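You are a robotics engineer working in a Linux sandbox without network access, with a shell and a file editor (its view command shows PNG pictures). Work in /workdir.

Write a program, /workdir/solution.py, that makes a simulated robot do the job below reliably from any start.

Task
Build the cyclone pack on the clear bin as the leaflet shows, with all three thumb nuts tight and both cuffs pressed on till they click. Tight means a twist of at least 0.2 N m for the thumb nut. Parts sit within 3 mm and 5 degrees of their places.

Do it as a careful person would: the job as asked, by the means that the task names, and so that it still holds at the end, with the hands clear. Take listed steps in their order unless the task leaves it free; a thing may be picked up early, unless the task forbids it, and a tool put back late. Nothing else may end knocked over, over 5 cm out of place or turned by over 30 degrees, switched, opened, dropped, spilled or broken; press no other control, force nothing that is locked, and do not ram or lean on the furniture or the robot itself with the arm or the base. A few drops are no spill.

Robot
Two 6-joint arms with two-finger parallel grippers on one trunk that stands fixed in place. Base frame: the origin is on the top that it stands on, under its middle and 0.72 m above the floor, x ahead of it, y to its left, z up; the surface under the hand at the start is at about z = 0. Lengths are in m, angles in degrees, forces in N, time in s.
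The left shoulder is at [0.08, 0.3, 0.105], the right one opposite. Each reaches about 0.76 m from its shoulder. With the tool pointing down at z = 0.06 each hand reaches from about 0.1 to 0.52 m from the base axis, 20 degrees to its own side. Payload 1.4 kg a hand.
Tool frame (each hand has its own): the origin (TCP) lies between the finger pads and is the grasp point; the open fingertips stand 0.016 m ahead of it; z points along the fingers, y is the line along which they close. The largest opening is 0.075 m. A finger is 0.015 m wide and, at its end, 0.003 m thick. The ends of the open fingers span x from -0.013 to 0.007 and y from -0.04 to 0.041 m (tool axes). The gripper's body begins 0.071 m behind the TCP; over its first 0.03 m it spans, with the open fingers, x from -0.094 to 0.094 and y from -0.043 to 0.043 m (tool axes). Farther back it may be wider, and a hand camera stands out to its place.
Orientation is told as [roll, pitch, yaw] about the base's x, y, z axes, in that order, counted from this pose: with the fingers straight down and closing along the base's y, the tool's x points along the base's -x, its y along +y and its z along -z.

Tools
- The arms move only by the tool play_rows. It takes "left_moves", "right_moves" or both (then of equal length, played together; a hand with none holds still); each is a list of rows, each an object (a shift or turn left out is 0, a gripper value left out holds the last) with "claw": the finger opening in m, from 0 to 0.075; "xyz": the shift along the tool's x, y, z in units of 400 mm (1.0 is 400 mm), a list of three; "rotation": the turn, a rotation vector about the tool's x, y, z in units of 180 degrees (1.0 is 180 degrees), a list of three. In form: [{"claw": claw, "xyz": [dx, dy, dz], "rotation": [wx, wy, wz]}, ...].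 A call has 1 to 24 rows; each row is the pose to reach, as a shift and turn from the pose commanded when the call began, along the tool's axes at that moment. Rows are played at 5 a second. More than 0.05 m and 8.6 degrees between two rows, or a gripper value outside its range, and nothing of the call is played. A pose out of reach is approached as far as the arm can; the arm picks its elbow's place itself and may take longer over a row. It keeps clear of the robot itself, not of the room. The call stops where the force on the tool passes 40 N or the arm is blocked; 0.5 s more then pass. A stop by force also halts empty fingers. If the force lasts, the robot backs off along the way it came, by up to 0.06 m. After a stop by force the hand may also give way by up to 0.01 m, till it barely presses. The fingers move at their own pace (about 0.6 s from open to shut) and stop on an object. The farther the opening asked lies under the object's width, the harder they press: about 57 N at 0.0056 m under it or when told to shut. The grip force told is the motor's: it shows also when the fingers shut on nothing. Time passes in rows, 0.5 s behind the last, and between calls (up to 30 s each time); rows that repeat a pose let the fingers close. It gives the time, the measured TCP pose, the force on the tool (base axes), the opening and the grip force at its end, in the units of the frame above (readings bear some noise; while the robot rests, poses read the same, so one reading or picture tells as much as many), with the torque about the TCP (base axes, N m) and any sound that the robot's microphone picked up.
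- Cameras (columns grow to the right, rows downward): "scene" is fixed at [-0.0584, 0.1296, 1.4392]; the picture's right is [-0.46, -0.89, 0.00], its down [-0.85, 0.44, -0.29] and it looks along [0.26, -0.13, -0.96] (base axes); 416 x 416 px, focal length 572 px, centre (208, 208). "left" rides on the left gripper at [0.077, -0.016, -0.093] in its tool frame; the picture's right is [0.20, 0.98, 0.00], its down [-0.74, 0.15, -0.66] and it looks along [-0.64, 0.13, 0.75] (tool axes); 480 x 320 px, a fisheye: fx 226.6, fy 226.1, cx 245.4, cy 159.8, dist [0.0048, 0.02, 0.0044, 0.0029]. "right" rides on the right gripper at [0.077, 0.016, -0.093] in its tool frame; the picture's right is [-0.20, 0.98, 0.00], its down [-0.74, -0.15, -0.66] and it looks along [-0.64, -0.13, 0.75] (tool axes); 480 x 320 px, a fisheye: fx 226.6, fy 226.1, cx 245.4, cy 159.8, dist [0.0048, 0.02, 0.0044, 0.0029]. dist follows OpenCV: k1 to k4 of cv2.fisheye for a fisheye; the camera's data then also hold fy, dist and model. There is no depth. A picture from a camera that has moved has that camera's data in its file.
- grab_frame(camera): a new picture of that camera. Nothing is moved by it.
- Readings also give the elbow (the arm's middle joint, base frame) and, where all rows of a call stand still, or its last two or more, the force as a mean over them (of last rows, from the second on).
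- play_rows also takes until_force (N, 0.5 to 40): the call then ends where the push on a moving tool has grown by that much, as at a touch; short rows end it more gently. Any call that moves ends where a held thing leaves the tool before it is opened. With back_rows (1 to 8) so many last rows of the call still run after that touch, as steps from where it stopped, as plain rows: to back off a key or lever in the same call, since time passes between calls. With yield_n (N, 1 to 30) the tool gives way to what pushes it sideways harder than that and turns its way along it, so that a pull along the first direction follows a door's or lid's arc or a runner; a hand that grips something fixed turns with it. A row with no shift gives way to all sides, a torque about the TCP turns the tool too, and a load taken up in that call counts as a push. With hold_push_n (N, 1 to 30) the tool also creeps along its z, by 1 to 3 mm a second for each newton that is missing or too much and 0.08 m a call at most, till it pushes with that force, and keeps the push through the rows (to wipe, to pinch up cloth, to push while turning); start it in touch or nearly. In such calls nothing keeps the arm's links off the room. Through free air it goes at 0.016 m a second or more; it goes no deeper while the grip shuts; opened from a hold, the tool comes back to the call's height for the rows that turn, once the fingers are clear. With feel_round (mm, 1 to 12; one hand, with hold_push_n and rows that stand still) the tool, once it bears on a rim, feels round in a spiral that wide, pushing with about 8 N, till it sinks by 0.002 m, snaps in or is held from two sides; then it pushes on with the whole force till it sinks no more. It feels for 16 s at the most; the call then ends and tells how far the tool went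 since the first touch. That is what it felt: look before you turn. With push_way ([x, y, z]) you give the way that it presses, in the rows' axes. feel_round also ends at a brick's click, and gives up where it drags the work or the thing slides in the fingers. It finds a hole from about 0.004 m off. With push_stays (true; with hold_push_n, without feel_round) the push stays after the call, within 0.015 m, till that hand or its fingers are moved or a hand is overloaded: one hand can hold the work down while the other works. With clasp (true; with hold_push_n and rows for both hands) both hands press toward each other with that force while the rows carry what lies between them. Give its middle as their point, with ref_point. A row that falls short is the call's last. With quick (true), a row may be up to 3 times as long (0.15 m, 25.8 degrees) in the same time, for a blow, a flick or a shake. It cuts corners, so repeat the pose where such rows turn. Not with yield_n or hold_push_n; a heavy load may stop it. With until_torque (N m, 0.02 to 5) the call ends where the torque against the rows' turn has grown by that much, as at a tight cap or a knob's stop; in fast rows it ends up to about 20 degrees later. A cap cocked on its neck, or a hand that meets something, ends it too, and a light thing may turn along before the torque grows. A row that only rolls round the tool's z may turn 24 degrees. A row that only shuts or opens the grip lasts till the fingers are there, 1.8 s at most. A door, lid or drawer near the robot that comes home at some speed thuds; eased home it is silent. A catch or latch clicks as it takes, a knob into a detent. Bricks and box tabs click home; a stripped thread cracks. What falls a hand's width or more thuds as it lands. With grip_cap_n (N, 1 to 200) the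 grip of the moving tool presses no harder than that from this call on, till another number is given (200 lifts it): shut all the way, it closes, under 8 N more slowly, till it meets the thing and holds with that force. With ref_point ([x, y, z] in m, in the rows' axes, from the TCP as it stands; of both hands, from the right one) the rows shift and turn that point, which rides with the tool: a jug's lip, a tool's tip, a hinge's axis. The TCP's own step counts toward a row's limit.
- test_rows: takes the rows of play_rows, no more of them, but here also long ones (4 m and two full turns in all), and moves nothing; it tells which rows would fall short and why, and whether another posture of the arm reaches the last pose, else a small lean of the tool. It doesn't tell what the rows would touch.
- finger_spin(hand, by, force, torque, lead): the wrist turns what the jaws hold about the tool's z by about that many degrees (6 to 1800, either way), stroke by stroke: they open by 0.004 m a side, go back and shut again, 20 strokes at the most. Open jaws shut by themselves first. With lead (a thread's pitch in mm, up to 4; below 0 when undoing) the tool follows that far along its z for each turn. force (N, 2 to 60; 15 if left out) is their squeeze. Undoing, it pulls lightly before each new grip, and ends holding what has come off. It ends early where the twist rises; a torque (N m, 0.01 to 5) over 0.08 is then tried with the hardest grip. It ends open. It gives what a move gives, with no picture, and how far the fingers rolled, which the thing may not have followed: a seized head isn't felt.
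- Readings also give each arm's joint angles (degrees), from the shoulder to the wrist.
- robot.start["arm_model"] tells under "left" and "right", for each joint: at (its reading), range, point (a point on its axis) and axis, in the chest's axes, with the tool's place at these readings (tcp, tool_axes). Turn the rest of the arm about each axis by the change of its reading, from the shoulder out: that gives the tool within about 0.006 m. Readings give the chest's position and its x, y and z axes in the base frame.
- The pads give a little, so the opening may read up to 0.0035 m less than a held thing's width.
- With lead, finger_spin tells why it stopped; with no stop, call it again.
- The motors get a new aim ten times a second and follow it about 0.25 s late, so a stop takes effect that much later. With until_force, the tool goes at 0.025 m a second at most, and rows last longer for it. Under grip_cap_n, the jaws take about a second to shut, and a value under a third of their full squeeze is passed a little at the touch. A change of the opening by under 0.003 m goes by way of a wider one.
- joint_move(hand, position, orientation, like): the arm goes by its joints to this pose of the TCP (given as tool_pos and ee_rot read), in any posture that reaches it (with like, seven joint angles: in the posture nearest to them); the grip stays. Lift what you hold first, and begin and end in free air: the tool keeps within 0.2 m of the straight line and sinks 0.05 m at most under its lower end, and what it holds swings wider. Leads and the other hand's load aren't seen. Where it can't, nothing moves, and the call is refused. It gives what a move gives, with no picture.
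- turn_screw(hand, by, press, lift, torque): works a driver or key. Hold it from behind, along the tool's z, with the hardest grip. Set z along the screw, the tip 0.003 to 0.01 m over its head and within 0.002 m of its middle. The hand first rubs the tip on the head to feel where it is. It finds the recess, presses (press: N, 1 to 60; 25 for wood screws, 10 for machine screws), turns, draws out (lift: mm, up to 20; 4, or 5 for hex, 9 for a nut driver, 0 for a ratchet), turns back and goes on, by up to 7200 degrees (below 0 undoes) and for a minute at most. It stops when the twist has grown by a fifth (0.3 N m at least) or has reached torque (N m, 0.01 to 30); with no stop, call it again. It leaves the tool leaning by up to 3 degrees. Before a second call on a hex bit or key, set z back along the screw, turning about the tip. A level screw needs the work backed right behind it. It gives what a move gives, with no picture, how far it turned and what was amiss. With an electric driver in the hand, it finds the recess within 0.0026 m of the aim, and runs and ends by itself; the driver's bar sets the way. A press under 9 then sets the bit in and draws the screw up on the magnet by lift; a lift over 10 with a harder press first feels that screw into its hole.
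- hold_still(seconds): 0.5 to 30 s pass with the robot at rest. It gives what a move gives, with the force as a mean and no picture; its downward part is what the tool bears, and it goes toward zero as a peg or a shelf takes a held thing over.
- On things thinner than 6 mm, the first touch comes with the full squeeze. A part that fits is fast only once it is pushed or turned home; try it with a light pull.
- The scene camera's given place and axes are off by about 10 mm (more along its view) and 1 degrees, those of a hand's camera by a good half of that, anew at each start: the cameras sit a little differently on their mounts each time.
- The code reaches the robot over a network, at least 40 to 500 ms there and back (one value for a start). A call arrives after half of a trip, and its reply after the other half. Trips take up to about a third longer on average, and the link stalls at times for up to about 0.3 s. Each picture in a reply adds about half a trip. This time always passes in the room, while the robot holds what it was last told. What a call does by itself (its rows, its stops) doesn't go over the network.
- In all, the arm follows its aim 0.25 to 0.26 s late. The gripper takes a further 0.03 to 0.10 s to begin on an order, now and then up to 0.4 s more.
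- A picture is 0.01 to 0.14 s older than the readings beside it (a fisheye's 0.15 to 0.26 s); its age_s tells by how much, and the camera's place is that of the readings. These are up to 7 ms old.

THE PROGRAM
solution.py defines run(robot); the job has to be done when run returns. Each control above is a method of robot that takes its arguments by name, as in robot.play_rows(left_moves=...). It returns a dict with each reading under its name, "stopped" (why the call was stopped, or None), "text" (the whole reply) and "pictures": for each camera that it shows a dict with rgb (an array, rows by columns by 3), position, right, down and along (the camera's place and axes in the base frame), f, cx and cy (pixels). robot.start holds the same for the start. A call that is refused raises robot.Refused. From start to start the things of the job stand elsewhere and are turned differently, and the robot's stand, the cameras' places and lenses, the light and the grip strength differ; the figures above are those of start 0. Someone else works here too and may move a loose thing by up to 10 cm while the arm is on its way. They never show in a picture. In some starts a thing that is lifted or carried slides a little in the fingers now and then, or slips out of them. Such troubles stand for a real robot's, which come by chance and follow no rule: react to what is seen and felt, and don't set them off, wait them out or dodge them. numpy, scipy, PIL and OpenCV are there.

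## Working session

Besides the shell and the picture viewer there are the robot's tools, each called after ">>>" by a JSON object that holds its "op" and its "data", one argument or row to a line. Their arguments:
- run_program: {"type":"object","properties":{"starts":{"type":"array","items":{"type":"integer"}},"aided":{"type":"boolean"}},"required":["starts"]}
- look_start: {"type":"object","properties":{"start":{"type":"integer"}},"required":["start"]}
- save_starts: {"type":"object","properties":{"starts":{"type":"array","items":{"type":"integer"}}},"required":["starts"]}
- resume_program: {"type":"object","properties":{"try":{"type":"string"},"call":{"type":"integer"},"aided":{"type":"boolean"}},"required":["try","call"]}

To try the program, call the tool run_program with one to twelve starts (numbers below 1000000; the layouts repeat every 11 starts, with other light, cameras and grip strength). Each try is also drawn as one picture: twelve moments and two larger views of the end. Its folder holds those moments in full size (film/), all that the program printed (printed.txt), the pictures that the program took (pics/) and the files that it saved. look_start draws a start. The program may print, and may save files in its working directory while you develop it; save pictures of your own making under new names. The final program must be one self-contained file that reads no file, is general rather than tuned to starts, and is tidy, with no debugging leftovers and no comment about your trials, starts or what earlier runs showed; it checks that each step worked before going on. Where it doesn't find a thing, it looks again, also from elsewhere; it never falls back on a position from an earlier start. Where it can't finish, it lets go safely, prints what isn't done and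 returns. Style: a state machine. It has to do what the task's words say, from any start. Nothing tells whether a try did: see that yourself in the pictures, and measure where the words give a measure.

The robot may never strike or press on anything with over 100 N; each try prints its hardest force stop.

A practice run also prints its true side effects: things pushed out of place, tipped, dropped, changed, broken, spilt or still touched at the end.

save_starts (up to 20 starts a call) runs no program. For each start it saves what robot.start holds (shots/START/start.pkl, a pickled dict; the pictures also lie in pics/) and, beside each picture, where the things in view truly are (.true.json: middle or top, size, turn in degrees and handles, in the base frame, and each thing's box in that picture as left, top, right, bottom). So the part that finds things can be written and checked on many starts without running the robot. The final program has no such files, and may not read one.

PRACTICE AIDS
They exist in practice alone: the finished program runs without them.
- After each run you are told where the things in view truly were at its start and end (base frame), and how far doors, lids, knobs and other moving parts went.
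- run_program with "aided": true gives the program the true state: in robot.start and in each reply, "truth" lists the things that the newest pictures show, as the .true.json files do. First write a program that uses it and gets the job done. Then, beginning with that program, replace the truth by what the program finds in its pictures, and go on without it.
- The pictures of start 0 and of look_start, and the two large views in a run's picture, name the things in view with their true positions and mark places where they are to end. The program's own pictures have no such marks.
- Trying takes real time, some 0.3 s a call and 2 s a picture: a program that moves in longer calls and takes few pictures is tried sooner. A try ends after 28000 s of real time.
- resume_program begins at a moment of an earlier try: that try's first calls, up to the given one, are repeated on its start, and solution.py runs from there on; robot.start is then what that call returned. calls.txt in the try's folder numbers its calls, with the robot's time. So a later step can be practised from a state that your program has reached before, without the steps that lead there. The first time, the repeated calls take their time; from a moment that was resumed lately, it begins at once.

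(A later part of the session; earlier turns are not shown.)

```bash
cd /workdir; cat src/d_parts.py src/d_search.py
```

```text
# ---------------------------------------------------------------- the parts (mm)

def ring(count, radius, first=0.0):
    angles = np.radians(first + 360.0 * np.arange(count) / count)
    return [(radius * math.cos(a), radius * math.sin(a)) for a in angles]


EARS = ring(3, 70.1)
CONE_HOLES = ring(6, 38.1, 30.0)
INLET = (-81.2, 0.0)


def pipe(inner, outer, low, high):
    return [(inner, low), (outer, low), (outer, high), (inner, high, 1), (inner, low)]


def bores(holes, low, high):
    return [(x, y, [(r + 0.01, high), (r, high), (r, low), (r + 0.01, low)]) for x, y, r in holes]


def plate_shape(low, high, ear_high, hole, hub):
    holes = [(x, y, hole) for x, y in CONE_HOLES] if hole else []
    solids = [(0, 0, [(0, low), (56.2, low), (56.2, high)] + hub)]
    solids += [(x, y, pipe(3.3, 8.35, low, ear_high)) for x, y in EARS]
    return Shape(solids + bores(holes, low, high), holes)


def plate_bulk(high, ear_low, ear_high, *hub):
    return [(0, 0, 0, 56.2, 0, high), *[(x, y, 0, 8.4, ear_low, ear_high) for x, y in EARS],
            *[(0, 0, 0, r, 0, z) for r, z in hub]]


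def blocks(*rows):
    """Upright obstacles as rows (x, y, inner, outer, low, high, half length, half width, yaw).

    A row that ends after high is a ring; the others are boxes with outer added all round.
    """
    return np.array([(*row, 0, 0, 0)[:9] for row in rows], float).reshape(-1, 9)


def balls(points, radius=0.0):
    return np.c_[points, np.full(len(points), radius)]


class Kind:
    """A sort of part.

    bulk lists blocks that enclose it. It is gripped where it is width wide, with the fingertips
    at the height tips. In the pack its foot is at the height seat; on its way there it is
    lined up at the height entry, and it comes to rest proud by so much until it is pressed or
    turned home. It looks the same after a turn by period degrees (0: after any turn). colour
    is in percent of the table's.
    """

    def __init__(self, name, shape, bulk, colour=None, period=0, width=0, tips=0, seat=0, entry=0, proud=0):
        self.name, self.shape, self.colour, self.period = name, shape, colour, period
        self.width, self.tips, self.seat, self.entry, self.proud = np.array([width, tips, seat, entry, proud]) * MM
        self.bulk = blocks(*bulk) * MM
        self.height, self.radius = self.bulk[:, 5].max(), shape.radius
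        points = []
        for x, y, _, outer, low, high in self.bulk[:, :6]:
            for radius in np.arange(outer, 0, -0.014):
                for z in np.linspace(low, high, 2 + int((high - low) / 0.02) * (radius == outer)):
                    points += [(x + u, y + v, z) for u, v in ring(max(4, int(radius / 0.002)), radius)]
        self.skin = np.array(points) if width else shape.rim_points


def turned(profile):
    return Shape([(0, 0, profile)])


TUBE = Kind("red dust tube",
            turned([(0, 0), (15.8, 0), (15.8, 22.8), (23.9, 22.8), (23.9, 26), (15.9, 26), (15.9, 78),
                    (13, 78, 1), (13, 20), (0, 20)]),
            [(0, 0, 0, 16, 0, 78), (0, 0, 0, 24, 22, 26)], width=32, tips=57, seat=14, entry=27, colour=(68, 25, 24))
INLET_CUFF = Kind("green inlet cuff",
                  turned([(11, 0), (16.2, 0), (16.2, 33), (14.5, 36), (11, 36, 1), (11, 0)]),
                  [(0, 0, 0, 16.3, 0, 36)], width=31, tips=13, seat=62, entry=71, proud=1, colour=(26, 55, 37))
SHROUD = Kind("mesh shroud",
              turned([(0, 0), (28.2, 0), (28.2, 52), (26, 52), (25.9, 49.4), (16.6, 49.4, 1),
                      (16.6, 20), (0, 20)]),
              [(0, 0, 0, 28.2, 0, 52)], width=56, tips=36, seat=40, entry=92, colour=(64, 67, 72))
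CARRIER = Kind("black cone carrier", plate_shape(0, 5, 19, 10.6, [(7.55, 5), (7.55, 43), (0, 43)]),
               plate_bulk(5, 0, 19, (7.6, 43)), width=15, tips=20, seat=104, entry=145, period=120, colour=(18, 19, 22))
CONE = Kind("purple cone",
            turned([(0, 0), (4.2, 0), (11, 30), (12.45, 30), (12.45, 44), (9.9, 44, 1), (2, 3), (0, 3)]),
            [(0, 0, 0, 12.5, 30, 44), (0, 0, 0, 10.5, 15, 30), (0, 0, 0, 7.5, 0, 15)],
            width=25, tips=33, seat=79, entry=109, colour=(37, 28, 65))
GASKET = Kind("orange gasket",
              plate_shape(0, 4.2, 4.2, 6.35, [(12.2, 4.2), (12.2, 15.3), (8.5, 15.3, 1), (8.5, 1), (0, 1)]),
              plate_bulk(4.2, 0, 4.2, (12.2, 15.3)), width=24, tips=6.5, seat=123, entry=147, period=120, colour=(85, 43, 20))
PLATE = Kind("grey vortex plate",
             plate_shape(12, 16, 16, 3.3, [(16.2, 16), (16.2, 36), (13, 36, 1), (13, 17), (0, 17)]),
             plate_bulk(16, 12, 16, (16.3, 36)), width=32, tips=19, seat=115, entry=135, period=120, colour=(36, 40, 50))
FILTER = Kind("white pleated filter", turned(pipe(17.1, 22.2, 0, 32)),
              [(0, 0, 0, 22.4, 0, 32)], width=44, tips=12, seat=131, entry=151, colour=(46, 48, 52))
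SLEEVE = Kind("blue foam sleeve", turned(pipe(23.1, 28.9, 0, 31)),
              [(0, 0, 0, 29, 0, 31)], width=57, tips=11, seat=131, entry=163, colour=(20, 42, 69))
LID = Kind("purple filter lid",
           plate_shape(0, 4.3, 4.3, 0, [(33.3, 4.3), (33.3, 33.7), (29.1, 38.6), (16.4, 38.6), (16.4, 50),
                                        (10.6, 50), (10.6, 60), (8.5, 60, 1), (8.5, 40), (0, 40)]),
           plate_bulk(4.3, 0, 4.3, (33.4, 38.6), (16.4, 50), (11, 60)), width=32, tips=40.5,
           seat=131, entry=163, period=120, colour=(35, 24, 70))
NUT = Kind("thumb nut",
           turned([(0, 0), (7.3, 0), (7.3, 3.8), (12.45, 3.8), (12.45, 14.5), (5.6, 14.5), (5.1, 15.5, 1), (0, 15.5)]),
           [(0, 0, 0, 12.6, 0, 15)], width=25, tips=3.5, seat=135.3, entry=145, proud=5.5, colour=(22, 23, 24))
OUTLET_CUFF = Kind("yellow outlet cuff",
                   turned([(10.6, 0), (16, 0), (16, 14), (14.8, 14), (14.8, 28), (10.6, 28, 1), (10.6, 0)]),
                   [(0, 0, 0, 16.1, 0, 28)], width=31, tips=7, seat=181, entry=191, proud=1, colour=(85, 71, 25))

BIN = Kind("clear bin",
           Shape([(0, 0, [(53, 98.7), (57, 98.7), (57, 104), (53, 104), (53, 98.7)]),
                  (0, 0, [(0, 11.5), (11.4, 11.5), (11.4, 26.5, 1), (0, 26.5)]),
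                  (0, 0, [(61.1, 5), (61.1, 22.1, 1), (56.1, 22.1), (56.1, 11.5, 1), (0, 11.5)]),
                  (*INLET, [(0, 33), (16.3, 33), (16.3, 62), (11.4, 62, 1), (11.4, 70.7), (0, 70.7)]),
                  *[(x, y, [(0, 92.5), (8.4, 92.5), (8.4, 104), (3, 104), (3, 144.5), (0, 144.5)])
                    for x, y in EARS]],
                 boxes=[((-75.3, -75.3, 0), (75.3, 75.3, 5))]),
           [(0, 0, 0, 0, 0, 6, 75.3, 75.3),
            (0, 0, 53, 57, 0, 104), (0, 0, 53, 61, 0, 22), (0, 0, 0, 11.4, 0, 27),
            (*INLET, 0, 16.3, 33, 62), (*INLET, 0, 11.4, 62, 71), (-68, 0, 0, 15, 33, 62),
            *[(x, y, 0, 8.4, 92, 104) for x, y in EARS], *[(x, y, 0, 3, 104, 145) for x, y in EARS]],
           period=360)
RACK = Kind("wooden rack",
            Shape(bores([(x, y, 10.6) for x in (-23, 23) for y in (-44, 0, 44)], 30, 35),
                  boxes=[((-45, -66, 30), (45, 66, 35)), ((-45, -66, 0), (45, -60, 30)), ((-45, 60, 0), (45, 66, 30))]),
            [(0, 0, 0, 0, 29, 35, 45, 66), (0, -63, 0, 0, 0, 35, 45, 3), (0, 63, 0, 0, 0, 35, 45, 3)], period=180)

CENTRE = [(0.0, 0.0)]
LEAFLET_STEPS = [(TUBE, CENTRE), (INLET_CUFF, [INLET]), (SHROUD, CENTRE), (CARRIER, CENTRE), (CONE, CONE_HOLES),
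                 (GASKET, CENTRE), (PLATE, CENTRE), (FILTER, CENTRE), (SLEEVE, CENTRE), (LID, CENTRE),
                 (NUT, EARS), (OUTLET_CUFF, CENTRE)]
COUNTS = {BIN: 1, RACK: 1, **{kind: len(places) for kind, places in LEAFLET_STEPS}}


class Thing:
    """A part in the room and its pose."""

    def __init__(self, kind, T):
        self.kind, self.T, self.fitted = kind, T, False

    def upright(self):
        return lean_of(self.T) < 8

    def bulk(self):
        """Blocks that enclose it."""
        if not self.upright():
            size = 4 * MM
            return blocks(*[(x, y, 0, size, z - size, z) for x, y, z in apply(self.T, self.kind.skin)])
        rows = self.kind.bulk.copy()
        rows[:, :2] = apply(self.T, np.c_[rows[:, :2], rows[:, 4:6].mean(1)])[:, :2]
        rows[:, 4:6] += self.T[2, 3]
        rows[:, 8] = math.radians(yaw_of(self.T))
        return rows


def distances(spheres, obstacles):
    """Gap between each sphere (x, y, z, r) and the nearest of the blocks."""
    low, high = spheres[:, :3].min(0) - 0.07, spheres[:, :3].max(0) + 0.07
    size = obstacles[:, [3, 6, 7]].sum(1, keepdims=True)
    near = (obstacles[:, :2] + size > low[:2]).all(1) & (obstacles[:, :2] - size < high[:2]).all(1)
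    x, y, inner, outer, bottom, top, length, width, yaw = obstacles[near & (obstacles[:, 5] > low[2])].T
    x, y, z = spheres[:, :1] - x, spheres[:, 1:2] - y, spheres[:, 2:3]
    out = np.sqrt(x * x + y * y)
    for k in np.flatnonzero(length):
        c, s = math.cos(yaw[k]), math.sin(yaw[k])
        out[:, k] = beyond(np.abs(c * x[:, k] + s * y[:, k]) - length[k], np.abs(c * y[:, k] - s * x[:, k]) - width[k])
    radial = np.maximum(np.where(inner > 0, inner - out, -1.0), out - outer)
    return beyond(radial, np.maximum(bottom - z, z - top)).min(1, initial=0.1) - spheres[:, 3]


def beyond(a, b):
    """Distance from a corner's material, given the distances from its two faces."""
    return np.sqrt(np.maximum(a, 0) ** 2 + np.maximum(b, 0) ** 2) + np.minimum(np.maximum(a, b), 0)


def clearance(spheres, obstacles):
    return distances(spheres, obstacles).min()


# ---------------------------------------------------------------- finding things

TABLE_LOW, TABLE_HIGH = np.array([-0.02, -0.42]), np.array([0.78, 0.42])


def table_colour(views):
    """The colour that the table has in these views of one camera."""
    points = np.array([(x, y, 0) for x in np.arange(0.05, 0.55, 0.02) for y in np.arange(-0.35, 0.35, 0.02)])
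    colours = np.vstack([sample(view.rgb, view.project(points[view.shows(points)])) for view in views])
    light = colours.sum(1, dtype=float)
    low, high = np.percentile(light, [45, 75])
    return np.median(colours[(light >= low) & (light <= high)], axis=0)


class Overhead:
    """Views laid on level planes and averaged, so that what lies in a plane comes out sharp."""

    CELL, BLOCK = 1.5 * MM, 8

    def __init__(self, views, kinds):
        self.views, self.rings = views, {}
        self.blocks = np.ceil((TABLE_HIGH - TABLE_LOW) / self.CELL / self.BLOCK).astype(int)
        self.images = [np.dstack([view.rgb, 255 * view.free_pixels()]) for view in views]
        keys = {self.key(r, z) for kind in kinds for _, _, r, z in kind.shape.circles}
        for height in {z for _, z in keys}:
            field = self.field(height)
            self.rings.update({(r, z): self.ring(r, field) for r, z in keys if z == height})

    @staticmethod
    def key(radius, z):
        return round(radius, 4), round(z / 0.002) * 0.002

    def picture(self, z):
        steps = [(np.arange(-1, count + 1) + 0.5) * self.BLOCK - 0.5 for count in self.blocks]
        grid = np.dstack([*np.meshgrid(*steps, indexing="ij"), np.zeros(self.blocks + 2)]) * self.CELL
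        grid += [*TABLE_LOW, z]
        total = np.zeros((*((self.blocks + 2) * self.BLOCK), 4), np.float32)
        for view, image in zip(self.views, self.images):
            pixels = view.project(grid)
            way = view.T[:3, 3] - grid
            distance = np.linalg.norm(way, axis=2)
            weight = np.clip(0.2 * way[..., 2] / distance ** 2 - 0.25, 0, 0.75) ** 2 * view.inside(pixels)
            weight[weight > 0] *= ~view.behind_other_arm(grid[weight > 0])
            if not weight.any():
                continue
            rows, columns = [slice(max(0, k.min() - 1), k.max() + 2) for k in np.nonzero(weight)]
            fine = cv2.resize(np.dstack([pixels, weight])[rows, columns].astype(np.float32), None,
                              fx=self.BLOCK, fy=self.BLOCK)
            layer = cv2.remap(image, fine[..., :2], None, cv2.INTER_LINEAR) / np.float32([*view.chain.white, 255])
            weight = layer[..., 3] * fine[..., 2]
            layer[..., 3] = 1
            total[rows.start * self.BLOCK:rows.stop * self.BLOCK,
                  columns.start * self.BLOCK:columns.stop * self.BLOCK] += layer * weight[..., None]
        total = total[self.BLOCK:-self.BLOCK, self.BLOCK:-self.BLOCK]
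        return (total[..., :3] + 1e-4) / (total[..., 3:] + 1e-4)

    def field(self, z):
        """The direction of the plane's edges as cosine and sine of twice their angle, weak ones scaled down."""
        picture = np.log(self.picture(z) + 0.15)
        a, b = cv2.Scharr(picture, -1, 0, 1) / 32, cv2.Scharr(picture, -1, 1, 0) / 32
        scale = (a * a + b * b).sum(2) + 0.03 ** 2
        return (a * a - b * b).sum(2) / scale, (2 * a * b).sum(2) / scale

    def ring(self, radius, field):
        """How well a circle about each cell lies on edges."""
        span = int(radius / self.CELL) + 2
        a, b = np.mgrid[-span:span + 1, -span:span + 1]
        near = np.maximum(0, 1 - np.abs(np.hypot(a, b) - radius / self.CELL))
        angle = 2 * np.arctan2(b, a)
        return sum(cv2.filter2D(part, -1, (wave(angle) * near / near.sum()).astype(np.float32),
                                borderType=cv2.BORDER_CONSTANT) for part, wave in zip(field, (np.cos, np.sin)))

    def guesses_for(self, kinds):
        return [self.guesses(kind) for kind in kinds]

    def guesses(self, kind):
        """The likeliest poses of a thing of this kind that stands on the table."""
        circles = kind.shape.circles
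        weights = np.sqrt(circles[:, 2]) / np.sqrt(circles[:, 2]).sum()
        maps = [self.rings[self.key(r, z)] * np.float32(weight) for (_, _, r, z), weight in zip(circles, weights)]
        best, yaws = np.full(maps[0].shape, -1.0, np.float32), np.zeros(maps[0].shape)
        for yaw in range(0, kind.period, 2) if kind.period else [0]:
            shifts = np.round(-circles[:, :3] @ yaw_turn(yaw)[:2].T / self.CELL).astype(int)
            score = sum(np.roll(one, shift, (0, 1)) for one, shift in zip(maps, shifts))
            yaws[score > best] = yaw
            best = np.maximum(best, score)
        cells = np.argwhere(best == cv2.dilate(best, np.ones((11, 11), np.uint8)))
        cells = cells[np.argsort(-best[tuple(cells.T)])[:40]]
        return [pose([*(TABLE_LOW + cell * self.CELL), 0], yaw_turn(yaws[tuple(cell)])) for cell in cells]


def has_colour(kind, T, views, bodies):
    """Whether the views show the part's colour where it would be."""
    if kind.colour is None:
        return True
    points = apply(T, [(x, y, kind.tips + 4 * MM) for x, y in ring(8, 0.4 * kind.width)])
    colours = np.vstack([sample(view.rgb, view.project(points[in_sight(view, points, bodies)])) / view.chain.white
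                         for view in views])
    if not len(colours):
        return True
    miss = np.log((np.median(colours, axis=0) + 0.05) / (np.array(kind.colour) / 100 + 0.05))
    return abs(miss.mean()) < 0.7 and norm(miss - miss.mean()) < 0.38


def in_sight(view, points, bodies):
    shown = view.shows(points)
    shown[shown] = ~hidden_by(bodies, points[shown], view.T[:3, 3])
    return shown


TRUNK = blocks((0, 0, 0, 0.05, 0, 0.6))
ARM_BASES = blocks(*[row for y in (-0.3, 0.3) for row in ((0.06, y, 0, 0.052, 0, 0.15),
                                                          (0.063, y, 0, 0, 0, 0.02, 0.042, 0.106))])
BEYOND_THE_TABLE = blocks((0.45, -0.62, 0, 0, 0, 0.1, 0.4, 0.2), (0.45, 0.64, 0, 0, 0, 0.06, 0.4, 0.2))


class Room:
    """What is known to be on the table."""

    def __init__(self):
        self.things, self.fixtures = [], np.vstack([TRUNK, ARM_BASES, BEYOND_THE_TABLE])
        self.height_doubt = 2 * MM

    def of(self, kind):
        return [thing for thing in self.things if thing.kind is kind]

    def loose(self):
        return [thing for thing in self.things if thing.kind.width and not thing.fitted]

    def missing(self):
        return [kind for kind, count in COUNTS.items() if len(self.of(kind)) < count]

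    def bodies(self, but=None):
        return [(thing.kind.shape, thing.T) for thing in self.things if thing is not but]

    def obstacles(self, but=None):
        return np.vstack([self.fixtures] + [thing.bulk() for thing in self.things if thing is not but])

    def space_for(self, kind, T, but=None):
        """The gap that would be left round a thing at T."""
        return clearance(balls(apply(T, kind.skin)), self.obstacles(but))

    def free_points(self):
        """Points just above the table where a thing could be."""
        points = np.array([(x, y, 0.012) for x in np.arange(0.01, 0.73, 0.015) for y in np.arange(-0.39, 0.39, 0.015)])
        return points[distances(balls(points), self.obstacles()) > 5 * MM]

    def add_fixtures(self, spots):
        """Takes each cluster of spots that belongs to no known thing for the top of something fixed."""
        spots = spots[(spots[:, 2] > 0.012) & (spots[:, 2] < 0.4) & (spots[:, 0] > 0.2) & (np.abs(spots) < 0.9).all(1)]
        spots = spots[(np.linalg.norm(spots[:, None] - spots, axis=2) < 0.04).sum(1) > 3]
        spots = spots[distances(balls(spots), self.obstacles()) > 0.015]
        tops = {}
        for spot in spots[np.argsort(spots[:, 2])]:
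            tops[tuple(np.round(spot[:2] / 0.02))] = (*spot[:2], 0, 0.03, 0, spot[2] + 0.02)
        self.fixtures = np.vstack([self.fixtures, blocks(*tops.values())])

    def fit(self, kind, T, views, but=None, spread=4 * MM, reach=4.0):
        """A thing's pose near T on the table, and how well the views bear it out (None if they cannot tell)."""
        middle, others = apply(T, UP * kind.height / 2), self.bodies(but)
        views = [view for view in views if view.sees(middle, 0.5) and in_sight(view, middle[None], others)[0]]
        views = sorted(views, key=lambda view: norm(view.T[:3, 3] - middle))[:8]
        turning = 0.05 if kind.period or lean_of(T) > 8 else 0.0
        fit = fit_shapes([(kind.shape, T)], views, [spread, spread, self.height_doubt, 0, 0, turning], pose(T[:3, 3]),
                         others, reach)
        if fit.count < 0.25 * len(kind.shape.edges(np.array([0.2, 0, 0.3]))[0]):
            return T, None
        return fit.T @ T, fit.quality * has_colour(kind, fit.T @ T, views, others)

    def doubtful(self, view, but):
        """The loose things that should show in the view and do not."""
        near = [thing for thing in self.loose() if thing is not but and view.sees(thing.T[:3, 3], 0.3)]
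        qualities = [self.fit(thing.kind, thing.T, [view], thing, MM)[1] for thing in near]
        return [thing for thing, quality in zip(near, qualities) if quality is not None and quality < 0.12]

    def take_stock(self, views):
        """Forgets the loose things that are not in their places and searches for all that are missing."""
        for thing in self.loose():
            quality = self.fit(thing.kind, thing.T, views, thing, MM)[1]
            if quality is not None and quality < 0.22:
                self.things.remove(thing)
        kinds = sorted(self.missing(), key=lambda kind: -kind.radius)
        for kind, guesses in zip(kinds, Overhead(views, kinds).guesses_for(kinds)):
            wanted = COUNTS[kind] - len(self.of(kind))
            self.adopt(kind, [T for T in guesses if self.space_for(kind, T) > -4 * MM][:wanted + 4], views)
        for view in views:
            view.gradient = None

    def adopt(self, kind, guesses, views):
        fits = [self.fit(kind, T, views) for T in guesses]
        for T, quality in sorted(fits, key=lambda fit: -(fit[1] or 0)):
            if (quality or 0) > 0.3 and kind in self.missing() and self.space_for(kind, T) > -3 * MM:
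                self.things.append(Thing(kind, T))
```

```bash
cd /workdir; cat src/e_arm.py src/f_plan.py
```

```text
# ---------------------------------------------------------------- the hand's body

def finger_spheres():
    """One finger in the tool frame, with y counted outwards from its pad."""
    spheres = []
    for z in (14.5, 11, 7, 2.5, -3, -9, -16, -24, -33, -44, -56):
        radius = np.interp(-z, [-16, 12, 45, 60], [3, 7.6, 22, 25]) / 2
        back = np.interp(-z, [-16, -8, 40, 60], [-6, -12, -55, -75]) + radius
        front = 7 - radius
        count = 2 + int((front - back) / max(4.5, 1.5 * radius))
        spheres += [(x, radius, z, radius) for x in np.linspace(back, front, count)]
    return np.array(spheres + [(-88, 14, -60, 12)]) * MM


FINGER = finger_spheres()
PALM = np.array([(x, y, -79, 13) for x in (-82, -56, -30, -4) for y in (-32, -11, 11, 32)]
                + [(-44, 0, -112, 44), (-44, 0, -150, 40)]) * MM
CAMERA = np.array([(85, -18, -102, 20), (57, -12, -104, 10), (35, -8, -110, 10), (15, -4, -116, 10)]) * MM
HAND_OUTLINE = np.array([(-44, 0, -130, 50), (-44, 0, -70, 65), (-10, 30, -15, 32), (-10, -30, -15, 32),
                         (75, 0, -102, 40)]) * MM


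def hand_spheres(hand, opening):
    finger = FINGER + [0, opening / 2, 0, 0]
    return np.vstack([finger, finger * [1, -1, 1, 1], PALM, CAMERA * [1, SIDE[hand], 1, 1]])


def placed_spheres(T, spheres):
    return np.c_[apply(T, spheres[:, :3]), spheres[:, 3]]


# ---------------------------------------------------------------- moving an arm

class Arm:
    """One arm: what it reads, what it was told, and moves in true coordinates."""

    STIFFNESS = np.array([80.0, 80.0, 80.0, 10.0, 10.0, 10.0])

    def __init__(self, rig, hand):
        start = rig.robot.start
        self.rig, self.hand = rig, hand
        self.chain = Chain(start["arm_model"][hand], np.array(start["chest position"]))
        self.q = read_joints(start, hand)
        self.drift = np.zeros(6)
        self.read(start)
        self.command = self.chain.forward(self.q)
        self.claw, self.stopped, self.in_step, self.pushing = self.opening, False, False, 0.0

    def read(self, reply):
        self.follow(self.chain.fine_angles(read_joints(reply, self.hand), read_pose(reply, self.hand)))
        self.opening = reply[self.hand + "_opening"]
        self.force = np.array(reply[self.hand + "_force"])
        self.moment = np.array(reply[self.hand + "_moment"])

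    def follow(self, q):
        self.drift = np.clip(self.drift + (q - self.q) / Chain.PLAY, -1, 1)
        self.q = q

    def pose(self):
        """Where the tool truly is."""
        return self.chain.true_pose(self.q, self.drift)

    def rows(self, commands, claw=None):
        """Rows for play_rows that lead through the commanded poses."""
        rows, back = [], inverse(self.command)
        for T in commands:
            step = back @ T
            rows.append({"xyz": (step[:3, 3] / 0.4).tolist(),
                         "rotation": (turn_vector(step[:3, :3]) / math.pi).tolist()})
            if claw is not None:
                rows[-1]["claw"] = float(np.clip(claw, 0, 0.075))
        return rows

    def play(self, commands, claw=None, **options):
        """Plays the commanded poses."""
        self.claw = self.claw if claw is None else claw
        for first in range(0, len(commands), 24):
            chunk = commands[first:first + 24]
            reply = self.rig.call("play_rows", **{self.hand + "_moves": self.rows(chunk, claw)}, **options)
            self.command = chunk[-1]
            self.stopped = bool(reply["stopped"]) or "out of reach" in reply["text"]
            if self.stopped:
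                self.command, self.in_step, self.pushing = self.chain.forward(self.q), False, 0.0
                return

    def get_in_step(self):
        """Makes the robot's commanded pose a known one again, as it is lost at each stop."""
        if not self.in_step:
            self.command = self.chain.forward(self.q)
            angles = Rotation.from_matrix(self.command[:3, :3] @ TOOL_DOWN).as_euler("xyz", degrees=True)
            try:
                self.rig.call("joint_move", hand=self.hand, position=self.command[:3, 3].tolist(),
                              orientation=angles.tolist(), like=np.insert(np.degrees(self.q), 2, 0).tolist())
                self.in_step = True
            except self.rig.robot.Refused:
                pass

    def along(self, path, pace=1.0):
        """Commanded poses, a row apart, that follow a path of joint angles and ease in and out."""
        fine = [path[0]]
        for a, b in zip(path, path[1:]):
            count = 1 + int(np.abs(b - a).max() / 0.04)
            fine += [a + (b - a) * k / count for k in range(1, count + 1)]
        poses = [self.chain.forward(q) for q in fine]
        steps = [gap(A, B) for A, B in zip(poses, poses[1:])]
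        length = np.cumsum([0] + [max(norm(s[:3]) / 0.04, norm(s[3:]) / 0.13, 1e-9) for s in steps]) / pace
        count = int(length[-1]) + 3
        speed = np.minimum(1.0, 0.4 * np.minimum(np.arange(count) + 1, count - np.arange(count)))
        marks = np.cumsum(speed) / speed.sum() * length[-1]
        return [self.chain.forward(np.array([np.interp(m, length, joint) for joint in np.array(fine).T]))
                for m in marks]

    def allows(self, path, claw=None):
        """Whether the robot itself finds nothing against a path of joint angles from here."""
        self.get_in_step()
        path = [self.q, *path]
        spans = np.array([np.abs(b - a).max() for a, b in zip(path, path[1:])]) + 1e-6
        counts = 1 + (spans / spans.sum() * (24 - len(spans))).astype(int)
        poses = [self.chain.forward(a + (b - a) * k / count)
                 for a, b, count in zip(path, path[1:], counts) for k in range(1, count + 1)]
        return "fall short" not in self.rig.call("test_rows", **{self.hand + "_moves": self.rows(poses, claw)})["text"]

    def travel(self, path, claw=None, pace=1.0):
        """Follows a path of joint angles; returns whether nothing stopped it."""
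        self.get_in_step()
        commands = self.along([self.q, *path], pace)
        self.play(self.line(gap(self.command, commands[0]), 0.04) + commands[1:] + commands[-1:] * 2, claw)
        return not self.stopped

    def line(self, step, row=0.01):
        """Commanded poses that go on by step (shift and turn) from the present command."""
        count = 1 + int(max(norm(step[:3]) / row, norm(step[3:]) / max(0.01, min(0.13, 8 * row))))
        return [nudged(self.command, step * k / count) for k in range(1, count + 1)]

    def shift(self, shift, row=0.01, **options):
        self.play(self.line(np.r_[shift, 0, 0, 0], row), **options)

    def glide(self, T, row=0.01, **options):
        """Goes straight to the true pose T, as far as the joints' friction lets it."""
        aim = self.chain.forward(self.q) @ inverse(self.chain.true_pose(self.q)) @ T
        self.play(self.line(gap(self.command, aim), row), **options)

    def settle(self, T, within, tries=4):
        """Nudges the tool until its point is within (level, upright, turn) of T."""
        for _ in range(tries + 1):
            miss = gap(self.pose(), T)
            if norm(miss[:2]) < within[0] and abs(miss[2]) < within[1] and norm(miss[3:]) < within[2]:
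                return True
            if _ < tries:
                commands = self.line(0.8 * miss, min(0.005, max(1e-4, 0.51 * norm(miss[:3]))))
                self.play(commands + commands[-1:])
        return False

    def grip(self, claw):
        self.play([self.command] * 3, claw)

    def press(self, force):
        """Pushes down on what the tool rests on, with the joints led so that the tool keeps its pose."""
        torque = self.chain.jacobian(self.q)[1][:3].T @ (-UP * (force - self.pushing))
        step = gap(self.chain.forward(self.q), self.chain.forward(self.q + torque / self.STIFFNESS))
        commands = self.line(step, 0.005)
        self.pushing = force
        self.play(commands + commands[-1:] * 2)

    def holds(self, kind):
        return self.claw == 0 and abs(self.opening - kind.width + MM) < 4 * MM

    def look(self):
        time.sleep(0.25)
        picture, other = self.rig.call("grab_frame", camera=self.hand)["pictures"][self.hand], self.other()
        return View(picture, self.hand, self.chain, self.q, self.drift, self.opening, other.outline(other.q))

    def other(self):
        return self.rig.arms[HANDS[self.hand == "left"]]

    def outline(self, q):
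        """A few spheres that cover the arm."""
        T, points, _, _ = self.chain.frames(q, True)
        upper = [(*(points[1] + (points[2] - points[1]) * share), 0.055) for share in (-0.25, 0, 0.25, 0.5, 0.75)]
        return np.vstack([upper, self.link_spheres(q), placed_spheres(T, HAND_OUTLINE)])

    def link_spheres(self, q):
        _, points, _, _ = self.chain.frames(q, True)
        centres = [points[2] + (points[3] - points[2]) * share for share in (0, 0.25, 0.5, 0.75, 1)]
        return np.c_[centres + [points[4], points[5]], [0.05, 0.04, 0.04, 0.04, 0.045, 0.042, 0.042]]

    def bulk(self, q):
        """Blocks that enclose the arm."""
        return blocks(*[(x, y, 0, r, z - r, z + r) for x, y, z, r in self.outline(q)])


class Rig:
    """The robot with its two arms."""

    def __init__(self, robot):
        self.robot, self.sounds = robot, []
        self.arms = {hand: Arm(self, hand) for hand in HANDS}

    def call(self, name, **arguments):
        reply = getattr(self.robot, name)(**arguments)
        if "left_tool_pos" in reply:
            for arm in self.arms.values():
                arm.read(reply)
        self.sounds += [line for line in reply["text"].splitlines() if line.startswith("heard")]
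        return reply


# ---------------------------------------------------------------- planning

PAD = np.array([-1.0, 0.0, 9.0]) * MM
SHOULDER = np.array([0.029, 0.0, 0.092])
TILTS = (20, 26, 14, 32, 8, 38, 0, 46)
PICK_SLACKS = (8 * MM, 5.5 * MM, 4 * MM)
SCREW_SLACK = 5 * MM
PARK = np.radians([-25, -35, 105, 70, 90, 0])
SURVEY = np.radians([
    [11, -36, 121, 77, 103, 35], [34, -35, 121, 81, 103, 47], [113, -36, 122, 75, 99, 28], [88, -37, 120, 80, 113, 54],
    [60, 5, 81, 78, 91, 2], [65, 0, 94, 46, 68, -25], [68, 15, 67, 80, 81, -28], [63, 16, 57, 80, 75, -28],
    [30, 33, 44, 80, 69, -43], [25, 31, 45, 81, 113, 42], [31, 17, 64, 80, 107, 44], [24, 14, 71, 80, 116, 61],
    [-48, 17, 79, 79, 56, 96], [-2, 13, 75, 63, 68, -36], [-6, 16, 67, 76, 61, -53], [17, -5, 90, 80, 75, -47],
    [-7, -35, 119, 80, 71, -51], [-35, -37, 120, 81, 77, -39]])


def grasp_pose(kind, bearing, tilt):
    """The tool's pose in the frame of a part that it grips."""
    R = tool_axes(bearing, tilt)
    angle = math.radians(abs(tilt))
    height = kind.tips + 7 * MM * math.cos(angle) + 8 * MM * math.sin(angle)
    return pose(UP * height - R @ PAD, R)


class Reach:
    """A straight way down to a pose of the tool, with its joint angles and what it costs."""

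    def __init__(self, T, rise, aside, path, opening, room, cost):
        self.T, self.rise, self.aside, self.path = T, rise, aside, path
        self.opening, self.room, self.cost = opening, room, cost


def plan_reach(arm, T, rise, width, slacks, obstacles, aside=np.zeros(3)):
    """The way from rise above T down to T with the fingers round something width wide, or None."""
    top = arm.chain.solve(shifted(T, UP * rise))
    if top is None:
        return None
    best = None
    for slack in slacks:
        opening = min(0.075, width + 2 * slack)
        body = hand_spheres(arm.hand, opening)
        shifts = [UP * z for z in np.linspace(0, rise, 2 + int(rise / 0.03))]
        shifts += [shift + aside for shift in shifts if aside.any()]
        spheres = np.vstack([placed_spheres(shifted(T, shift), body) for shift in shifts])
        room = clearance(spheres, obstacles)
        if (spheres[:, 2] > spheres[:, 3]).all() and (best is None or room > best[0] + 0.5 * MM):
            best = room, opening
        if room > 5 * MM or room < -6 * MM:
            break
    if best is None or best[0] < 1.0 * MM:
        return None
    path = [top, arm.chain.solve(T)]
    if path[-1] is None or clearance(arm.link_spheres(path[-1])[2:], obstacles) < 5 * MM:
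        return None
    own = shoulder_gap(arm, top, spheres)
    if own < 0.04:
        return None
    limits = arm.chain.limits
    spare = np.degrees(np.minimum(np.array(path) - limits[:, 0], limits[:, 1] - np.array(path)).min())
    cost = 3 * math.exp(-best[0] / (4 * MM)) + math.exp(-(spare - 3) / 4) + 0.15 * abs(path[-1][5])
    return Reach(T, rise, aside, path, best[1], best[0], cost + 4 * math.exp((0.04 - own) / 0.012))


def shoulder_gap(arm, q, spheres):
    shoulder = arm.chain.points[0] * [1, 1, 0] + turn(arm.chain.axes[0] * q[0]) @ SHOULDER
    return (np.linalg.norm(spheres[:, :3] - shoulder, axis=1) - spheres[:, 3]).min()


def raised(arm, q, rise):
    """Joint angles with the tool higher by rise, leaning it further where that is needed."""
    T = shifted(arm.chain.true_pose(q), UP * rise)
    out = T[:3, 3] - arm.chain.points[0]
    axis = np.cross(out, UP) / norm(out[:2])
    for lean in range(0, 60, 8):
        found = arm.chain.solve(nudged(T, np.r_[0, 0, 0, axis * math.radians(lean)]))
        if found is not None:
            return found
    return None


def path_room(arm, path, body, obstacles, enough):
    """The least gap along a path of joint angles; near its ends a gap counts for more."""
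    samples = [path[0]]
    for a, b in zip(path, path[1:]):
        count = 1 + int(np.abs((b - a) * [1, 1, 1, 0.6, 0.5, 0.4]).max() / 0.025)
        samples += [a + (b - a) * k / count for k in range(1, count + 1)]
    ends = [arm.chain.true_pose(q) for q in (path[0], path[-1])]
    least = np.inf
    for k in np.random.default_rng(0).permutation(len(samples)):
        T = arm.chain.true_pose(samples[k])
        spheres = placed_spheres(T, body)
        if k % 3 == 0:
            spheres = np.vstack([spheres, arm.link_spheres(samples[k])[2:]])
        room = min(clearance(spheres, obstacles), (spheres[:, 2] - spheres[:, 3]).min())
        away = min(norm(gap(T, end) * [1, 1, 1, 0.1, 0.1, 0.1]) for end in ends)
        least = min(least, room + max(0.0, 12 * MM - 0.3 * away))
        if least < enough:
            break
    return least


def plan_route(arm, start, goal, body, obstacles):
    """A path of joint angles from start to goal that keeps body clear of the obstacles, or None."""
    rises = (0, 0.03, 0.07, 0.12, 0.18, 0.25)
    ups = [[q if not rise else raised(arm, q, rise) for rise in rises] for q in (start, goal)]
    best, best_room = None, 5 * MM
    for i, j in sorted(np.ndindex(len(rises), len(rises)), key=sum):
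        if ups[0][i] is None or ups[1][j] is None:
            continue
        path = [ups[0][i]] * (i > 0) + [ups[1][j]] * (j > 0) + [goal]
        room = path_room(arm, [start, *path], body, obstacles, best_room)
        if room > best_room:
            best, best_room = path, room
        if best_room > 18 * MM:
            break
    return best


def way_out(thing, lift, obstacles):
    """The level shift that frees a thing from what overhangs or closely hems it."""
    skin = apply(thing.T, thing.kind.skin)
    column = np.vstack([skin + UP * z for z in np.linspace(6 * MM, lift, 6)])
    shifts = [np.zeros(3)] + [np.array([x, y, 0]) for r in (5, 10, 16, 24) for x, y in ring(12, r * MM)]
    if clearance(balls(column), obstacles) > 3 * MM:
        return shifts[0]
    start = clearance(balls(skin), obstacles)
    shifts = [shift for shift in shifts if clearance(balls(skin + shift / 2), obstacles) >= min(start, 2 * MM)]
    return max(shifts, key=lambda shift: min(clearance(balls(column + shift), obstacles), 5 * MM) - 0.1 * norm(shift))


def grasps_of(kind):
    return {(tilt, bearing): grasp_pose(kind, bearing, tilt) for tilt in TILTS for bearing in range(0, 360, 15)}


def plan_picks(arm, thing, obstacles):
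    """The ways in which the arm can take a thing, by tilt and bearing."""
    kind = thing.kind
    lift = min(kind.height - kind.tips + 0.022, 0.045)
    aside = way_out(thing, lift, obstacles)
    picks = {key: plan_reach(arm, thing.T @ grasp, lift, kind.width, PICK_SLACKS, obstacles, aside)
             for key, grasp in grasps_of(kind).items()}
    return {key: pick for key, pick in picks.items() if pick}


def plan_places(arm, kind, goal, rise, obstacles):
    """The ways in which the arm can set a part down at goal from rise above it, by tilt and bearing."""
    places = {key: plan_reach(arm, goal @ grasp, rise, kind.width, (3.5 * MM,), obstacles)
              for key, grasp in grasps_of(kind).items()}
    for (tilt, _), place in places.items():
        if place and goal[2, 3] > 0:
            place.cost += max(0, tilt - 32) / 4
    return {key: place for key, place in places.items() if place}


def rise_for(kind):
    """How far above its seat a part is clear of the pack."""
    clear = {TUBE: 0.114, SHROUD: 0.114, CONE: 0.133, PLATE: 0.154}.get(kind, kind.entry + 9 * MM)
    return clear - kind.seat


class Transfer:
    """How one hand takes a part and brings it to the pose goal."""

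    def __init__(self, arm, thing, pick, place, tilt):
        self.arm, self.thing, self.pick, self.place = arm, thing, pick, place
        self.cost = pick.cost + place.cost + abs(tilt - 20) / 25
        self.grasp = inverse(thing.T) @ pick.T
        self.goal = place.T @ inverse(self.grasp)


def pair_up(thing, picks, places):
    """Transfers from the picks and places of both arms, the best first."""
    found = []
    for arm in picks:
        for (tilt, bearing), pick in picks[arm].items():
            fitting = [place for key, place in places[arm].items()
                       if key[0] == tilt and (key[1] - bearing) % (thing.kind.period or 15) == 0]
            if fitting:
                found.append(Transfer(arm, thing, pick, min(fitting, key=lambda place: place.cost), tilt))
    return sorted(found, key=lambda transfer: transfer.cost)


class Swing:
    """How one hand turns a nut: with this tilt, from the heading start clockwise to the heading end."""

    def __init__(self, arm, tilt, start, end, reach):
        self.arm, self.tilt, self.start, self.end, self.reach = arm, tilt, start, end, reach
        self.worth = start - end - 2 * abs(tilt - 14)


def plan_swings(arm, centre, obstacles):
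    """Ways for the arm to turn a nut that is at centre, the best first."""
    found = []
    for tilt in (8, 14, 20, 26, 32):
        run = []
        for heading in range(180, -186, -5):
            reach = plan_reach(arm, pose(centre) @ grasp_pose(NUT, heading, tilt), 0.022, NUT.width, (SCREW_SLACK,),
                               obstacles)
            if reach and reach.room > 2.5 * MM and heading >= -180:
                run.append((heading, reach))
                continue
            run = run[max(0, len(run) - 28) // 2:][:28]
            if len(run) > 8:
                found.append(Swing(arm, tilt, run[0][0], run[-1][0], run[0][1]))
            run = []
    return sorted(found, key=lambda swing: -swing.worth)


def sight_of(view, points, bodies):
    """How well a view shows each of the points, from 0 to 1."""
    way = view.T[:3, 3] - points
    distance = np.linalg.norm(way, axis=1)
    worth = np.clip(0.28 * way[:, 2] / distance ** 2 - 0.35, 0, 0.6) / 0.6 * (distance > 0.13)
    worth[worth > 0] *= in_sight(view, points[worth > 0], bodies)
    return worth


def plan_looks(arm, view, points, need, room, count, seed):
    """Joint angles from which the arm's camera shows the points that are needed most, and from many sides.

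    view is any view that this camera has taken. need is lowered by what the looks will show.
    """
    low, high = np.radians([-50, -38, 35, 35, 55, -100]), np.radians([115, 50, 122, 82, 120, 100])
    body, obstacles, bodies = hand_spheres(arm.hand, 0.075), room.obstacles(), room.bodies()
    wanted, parked, options = np.flatnonzero(need > 0.05 * need.max()), arm.other().outline(PARK), []
    for q in np.random.default_rng(seed).uniform(low, high, (1500, 6)):
        other = view.taken_from(q, parked)
        spheres = placed_spheres(other.tool, body)
        if ((spheres[:, 2] - spheres[:, 3]).min() > 0.1 and shoulder_gap(arm, q, spheres) > 0.06
                and clearance(np.vstack([spheres, arm.link_spheres(q)[2:]]), obstacles) > 0.03):
            options.append((sight_of(other, points[wanted], []) @ need[wanted], q, other))
    options = sorted(options, key=lambda option: -option[0])[:120]
    options = [(q, other.T[:3, 3], sight_of(other, points[wanted], bodies)) for _, q, other in options]
    chosen = []
    while options and len(chosen) < count:
        q, eye, worth = max(options, key=lambda option: option[2] @ need[wanted])
        options = [option for option in options if norm(option[1] - eye) > 0.07]
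        need[wanted] *= 1 - 0.4 * worth
        chosen.append(q)
    return sorted(chosen, key=lambda q: q[0])
```

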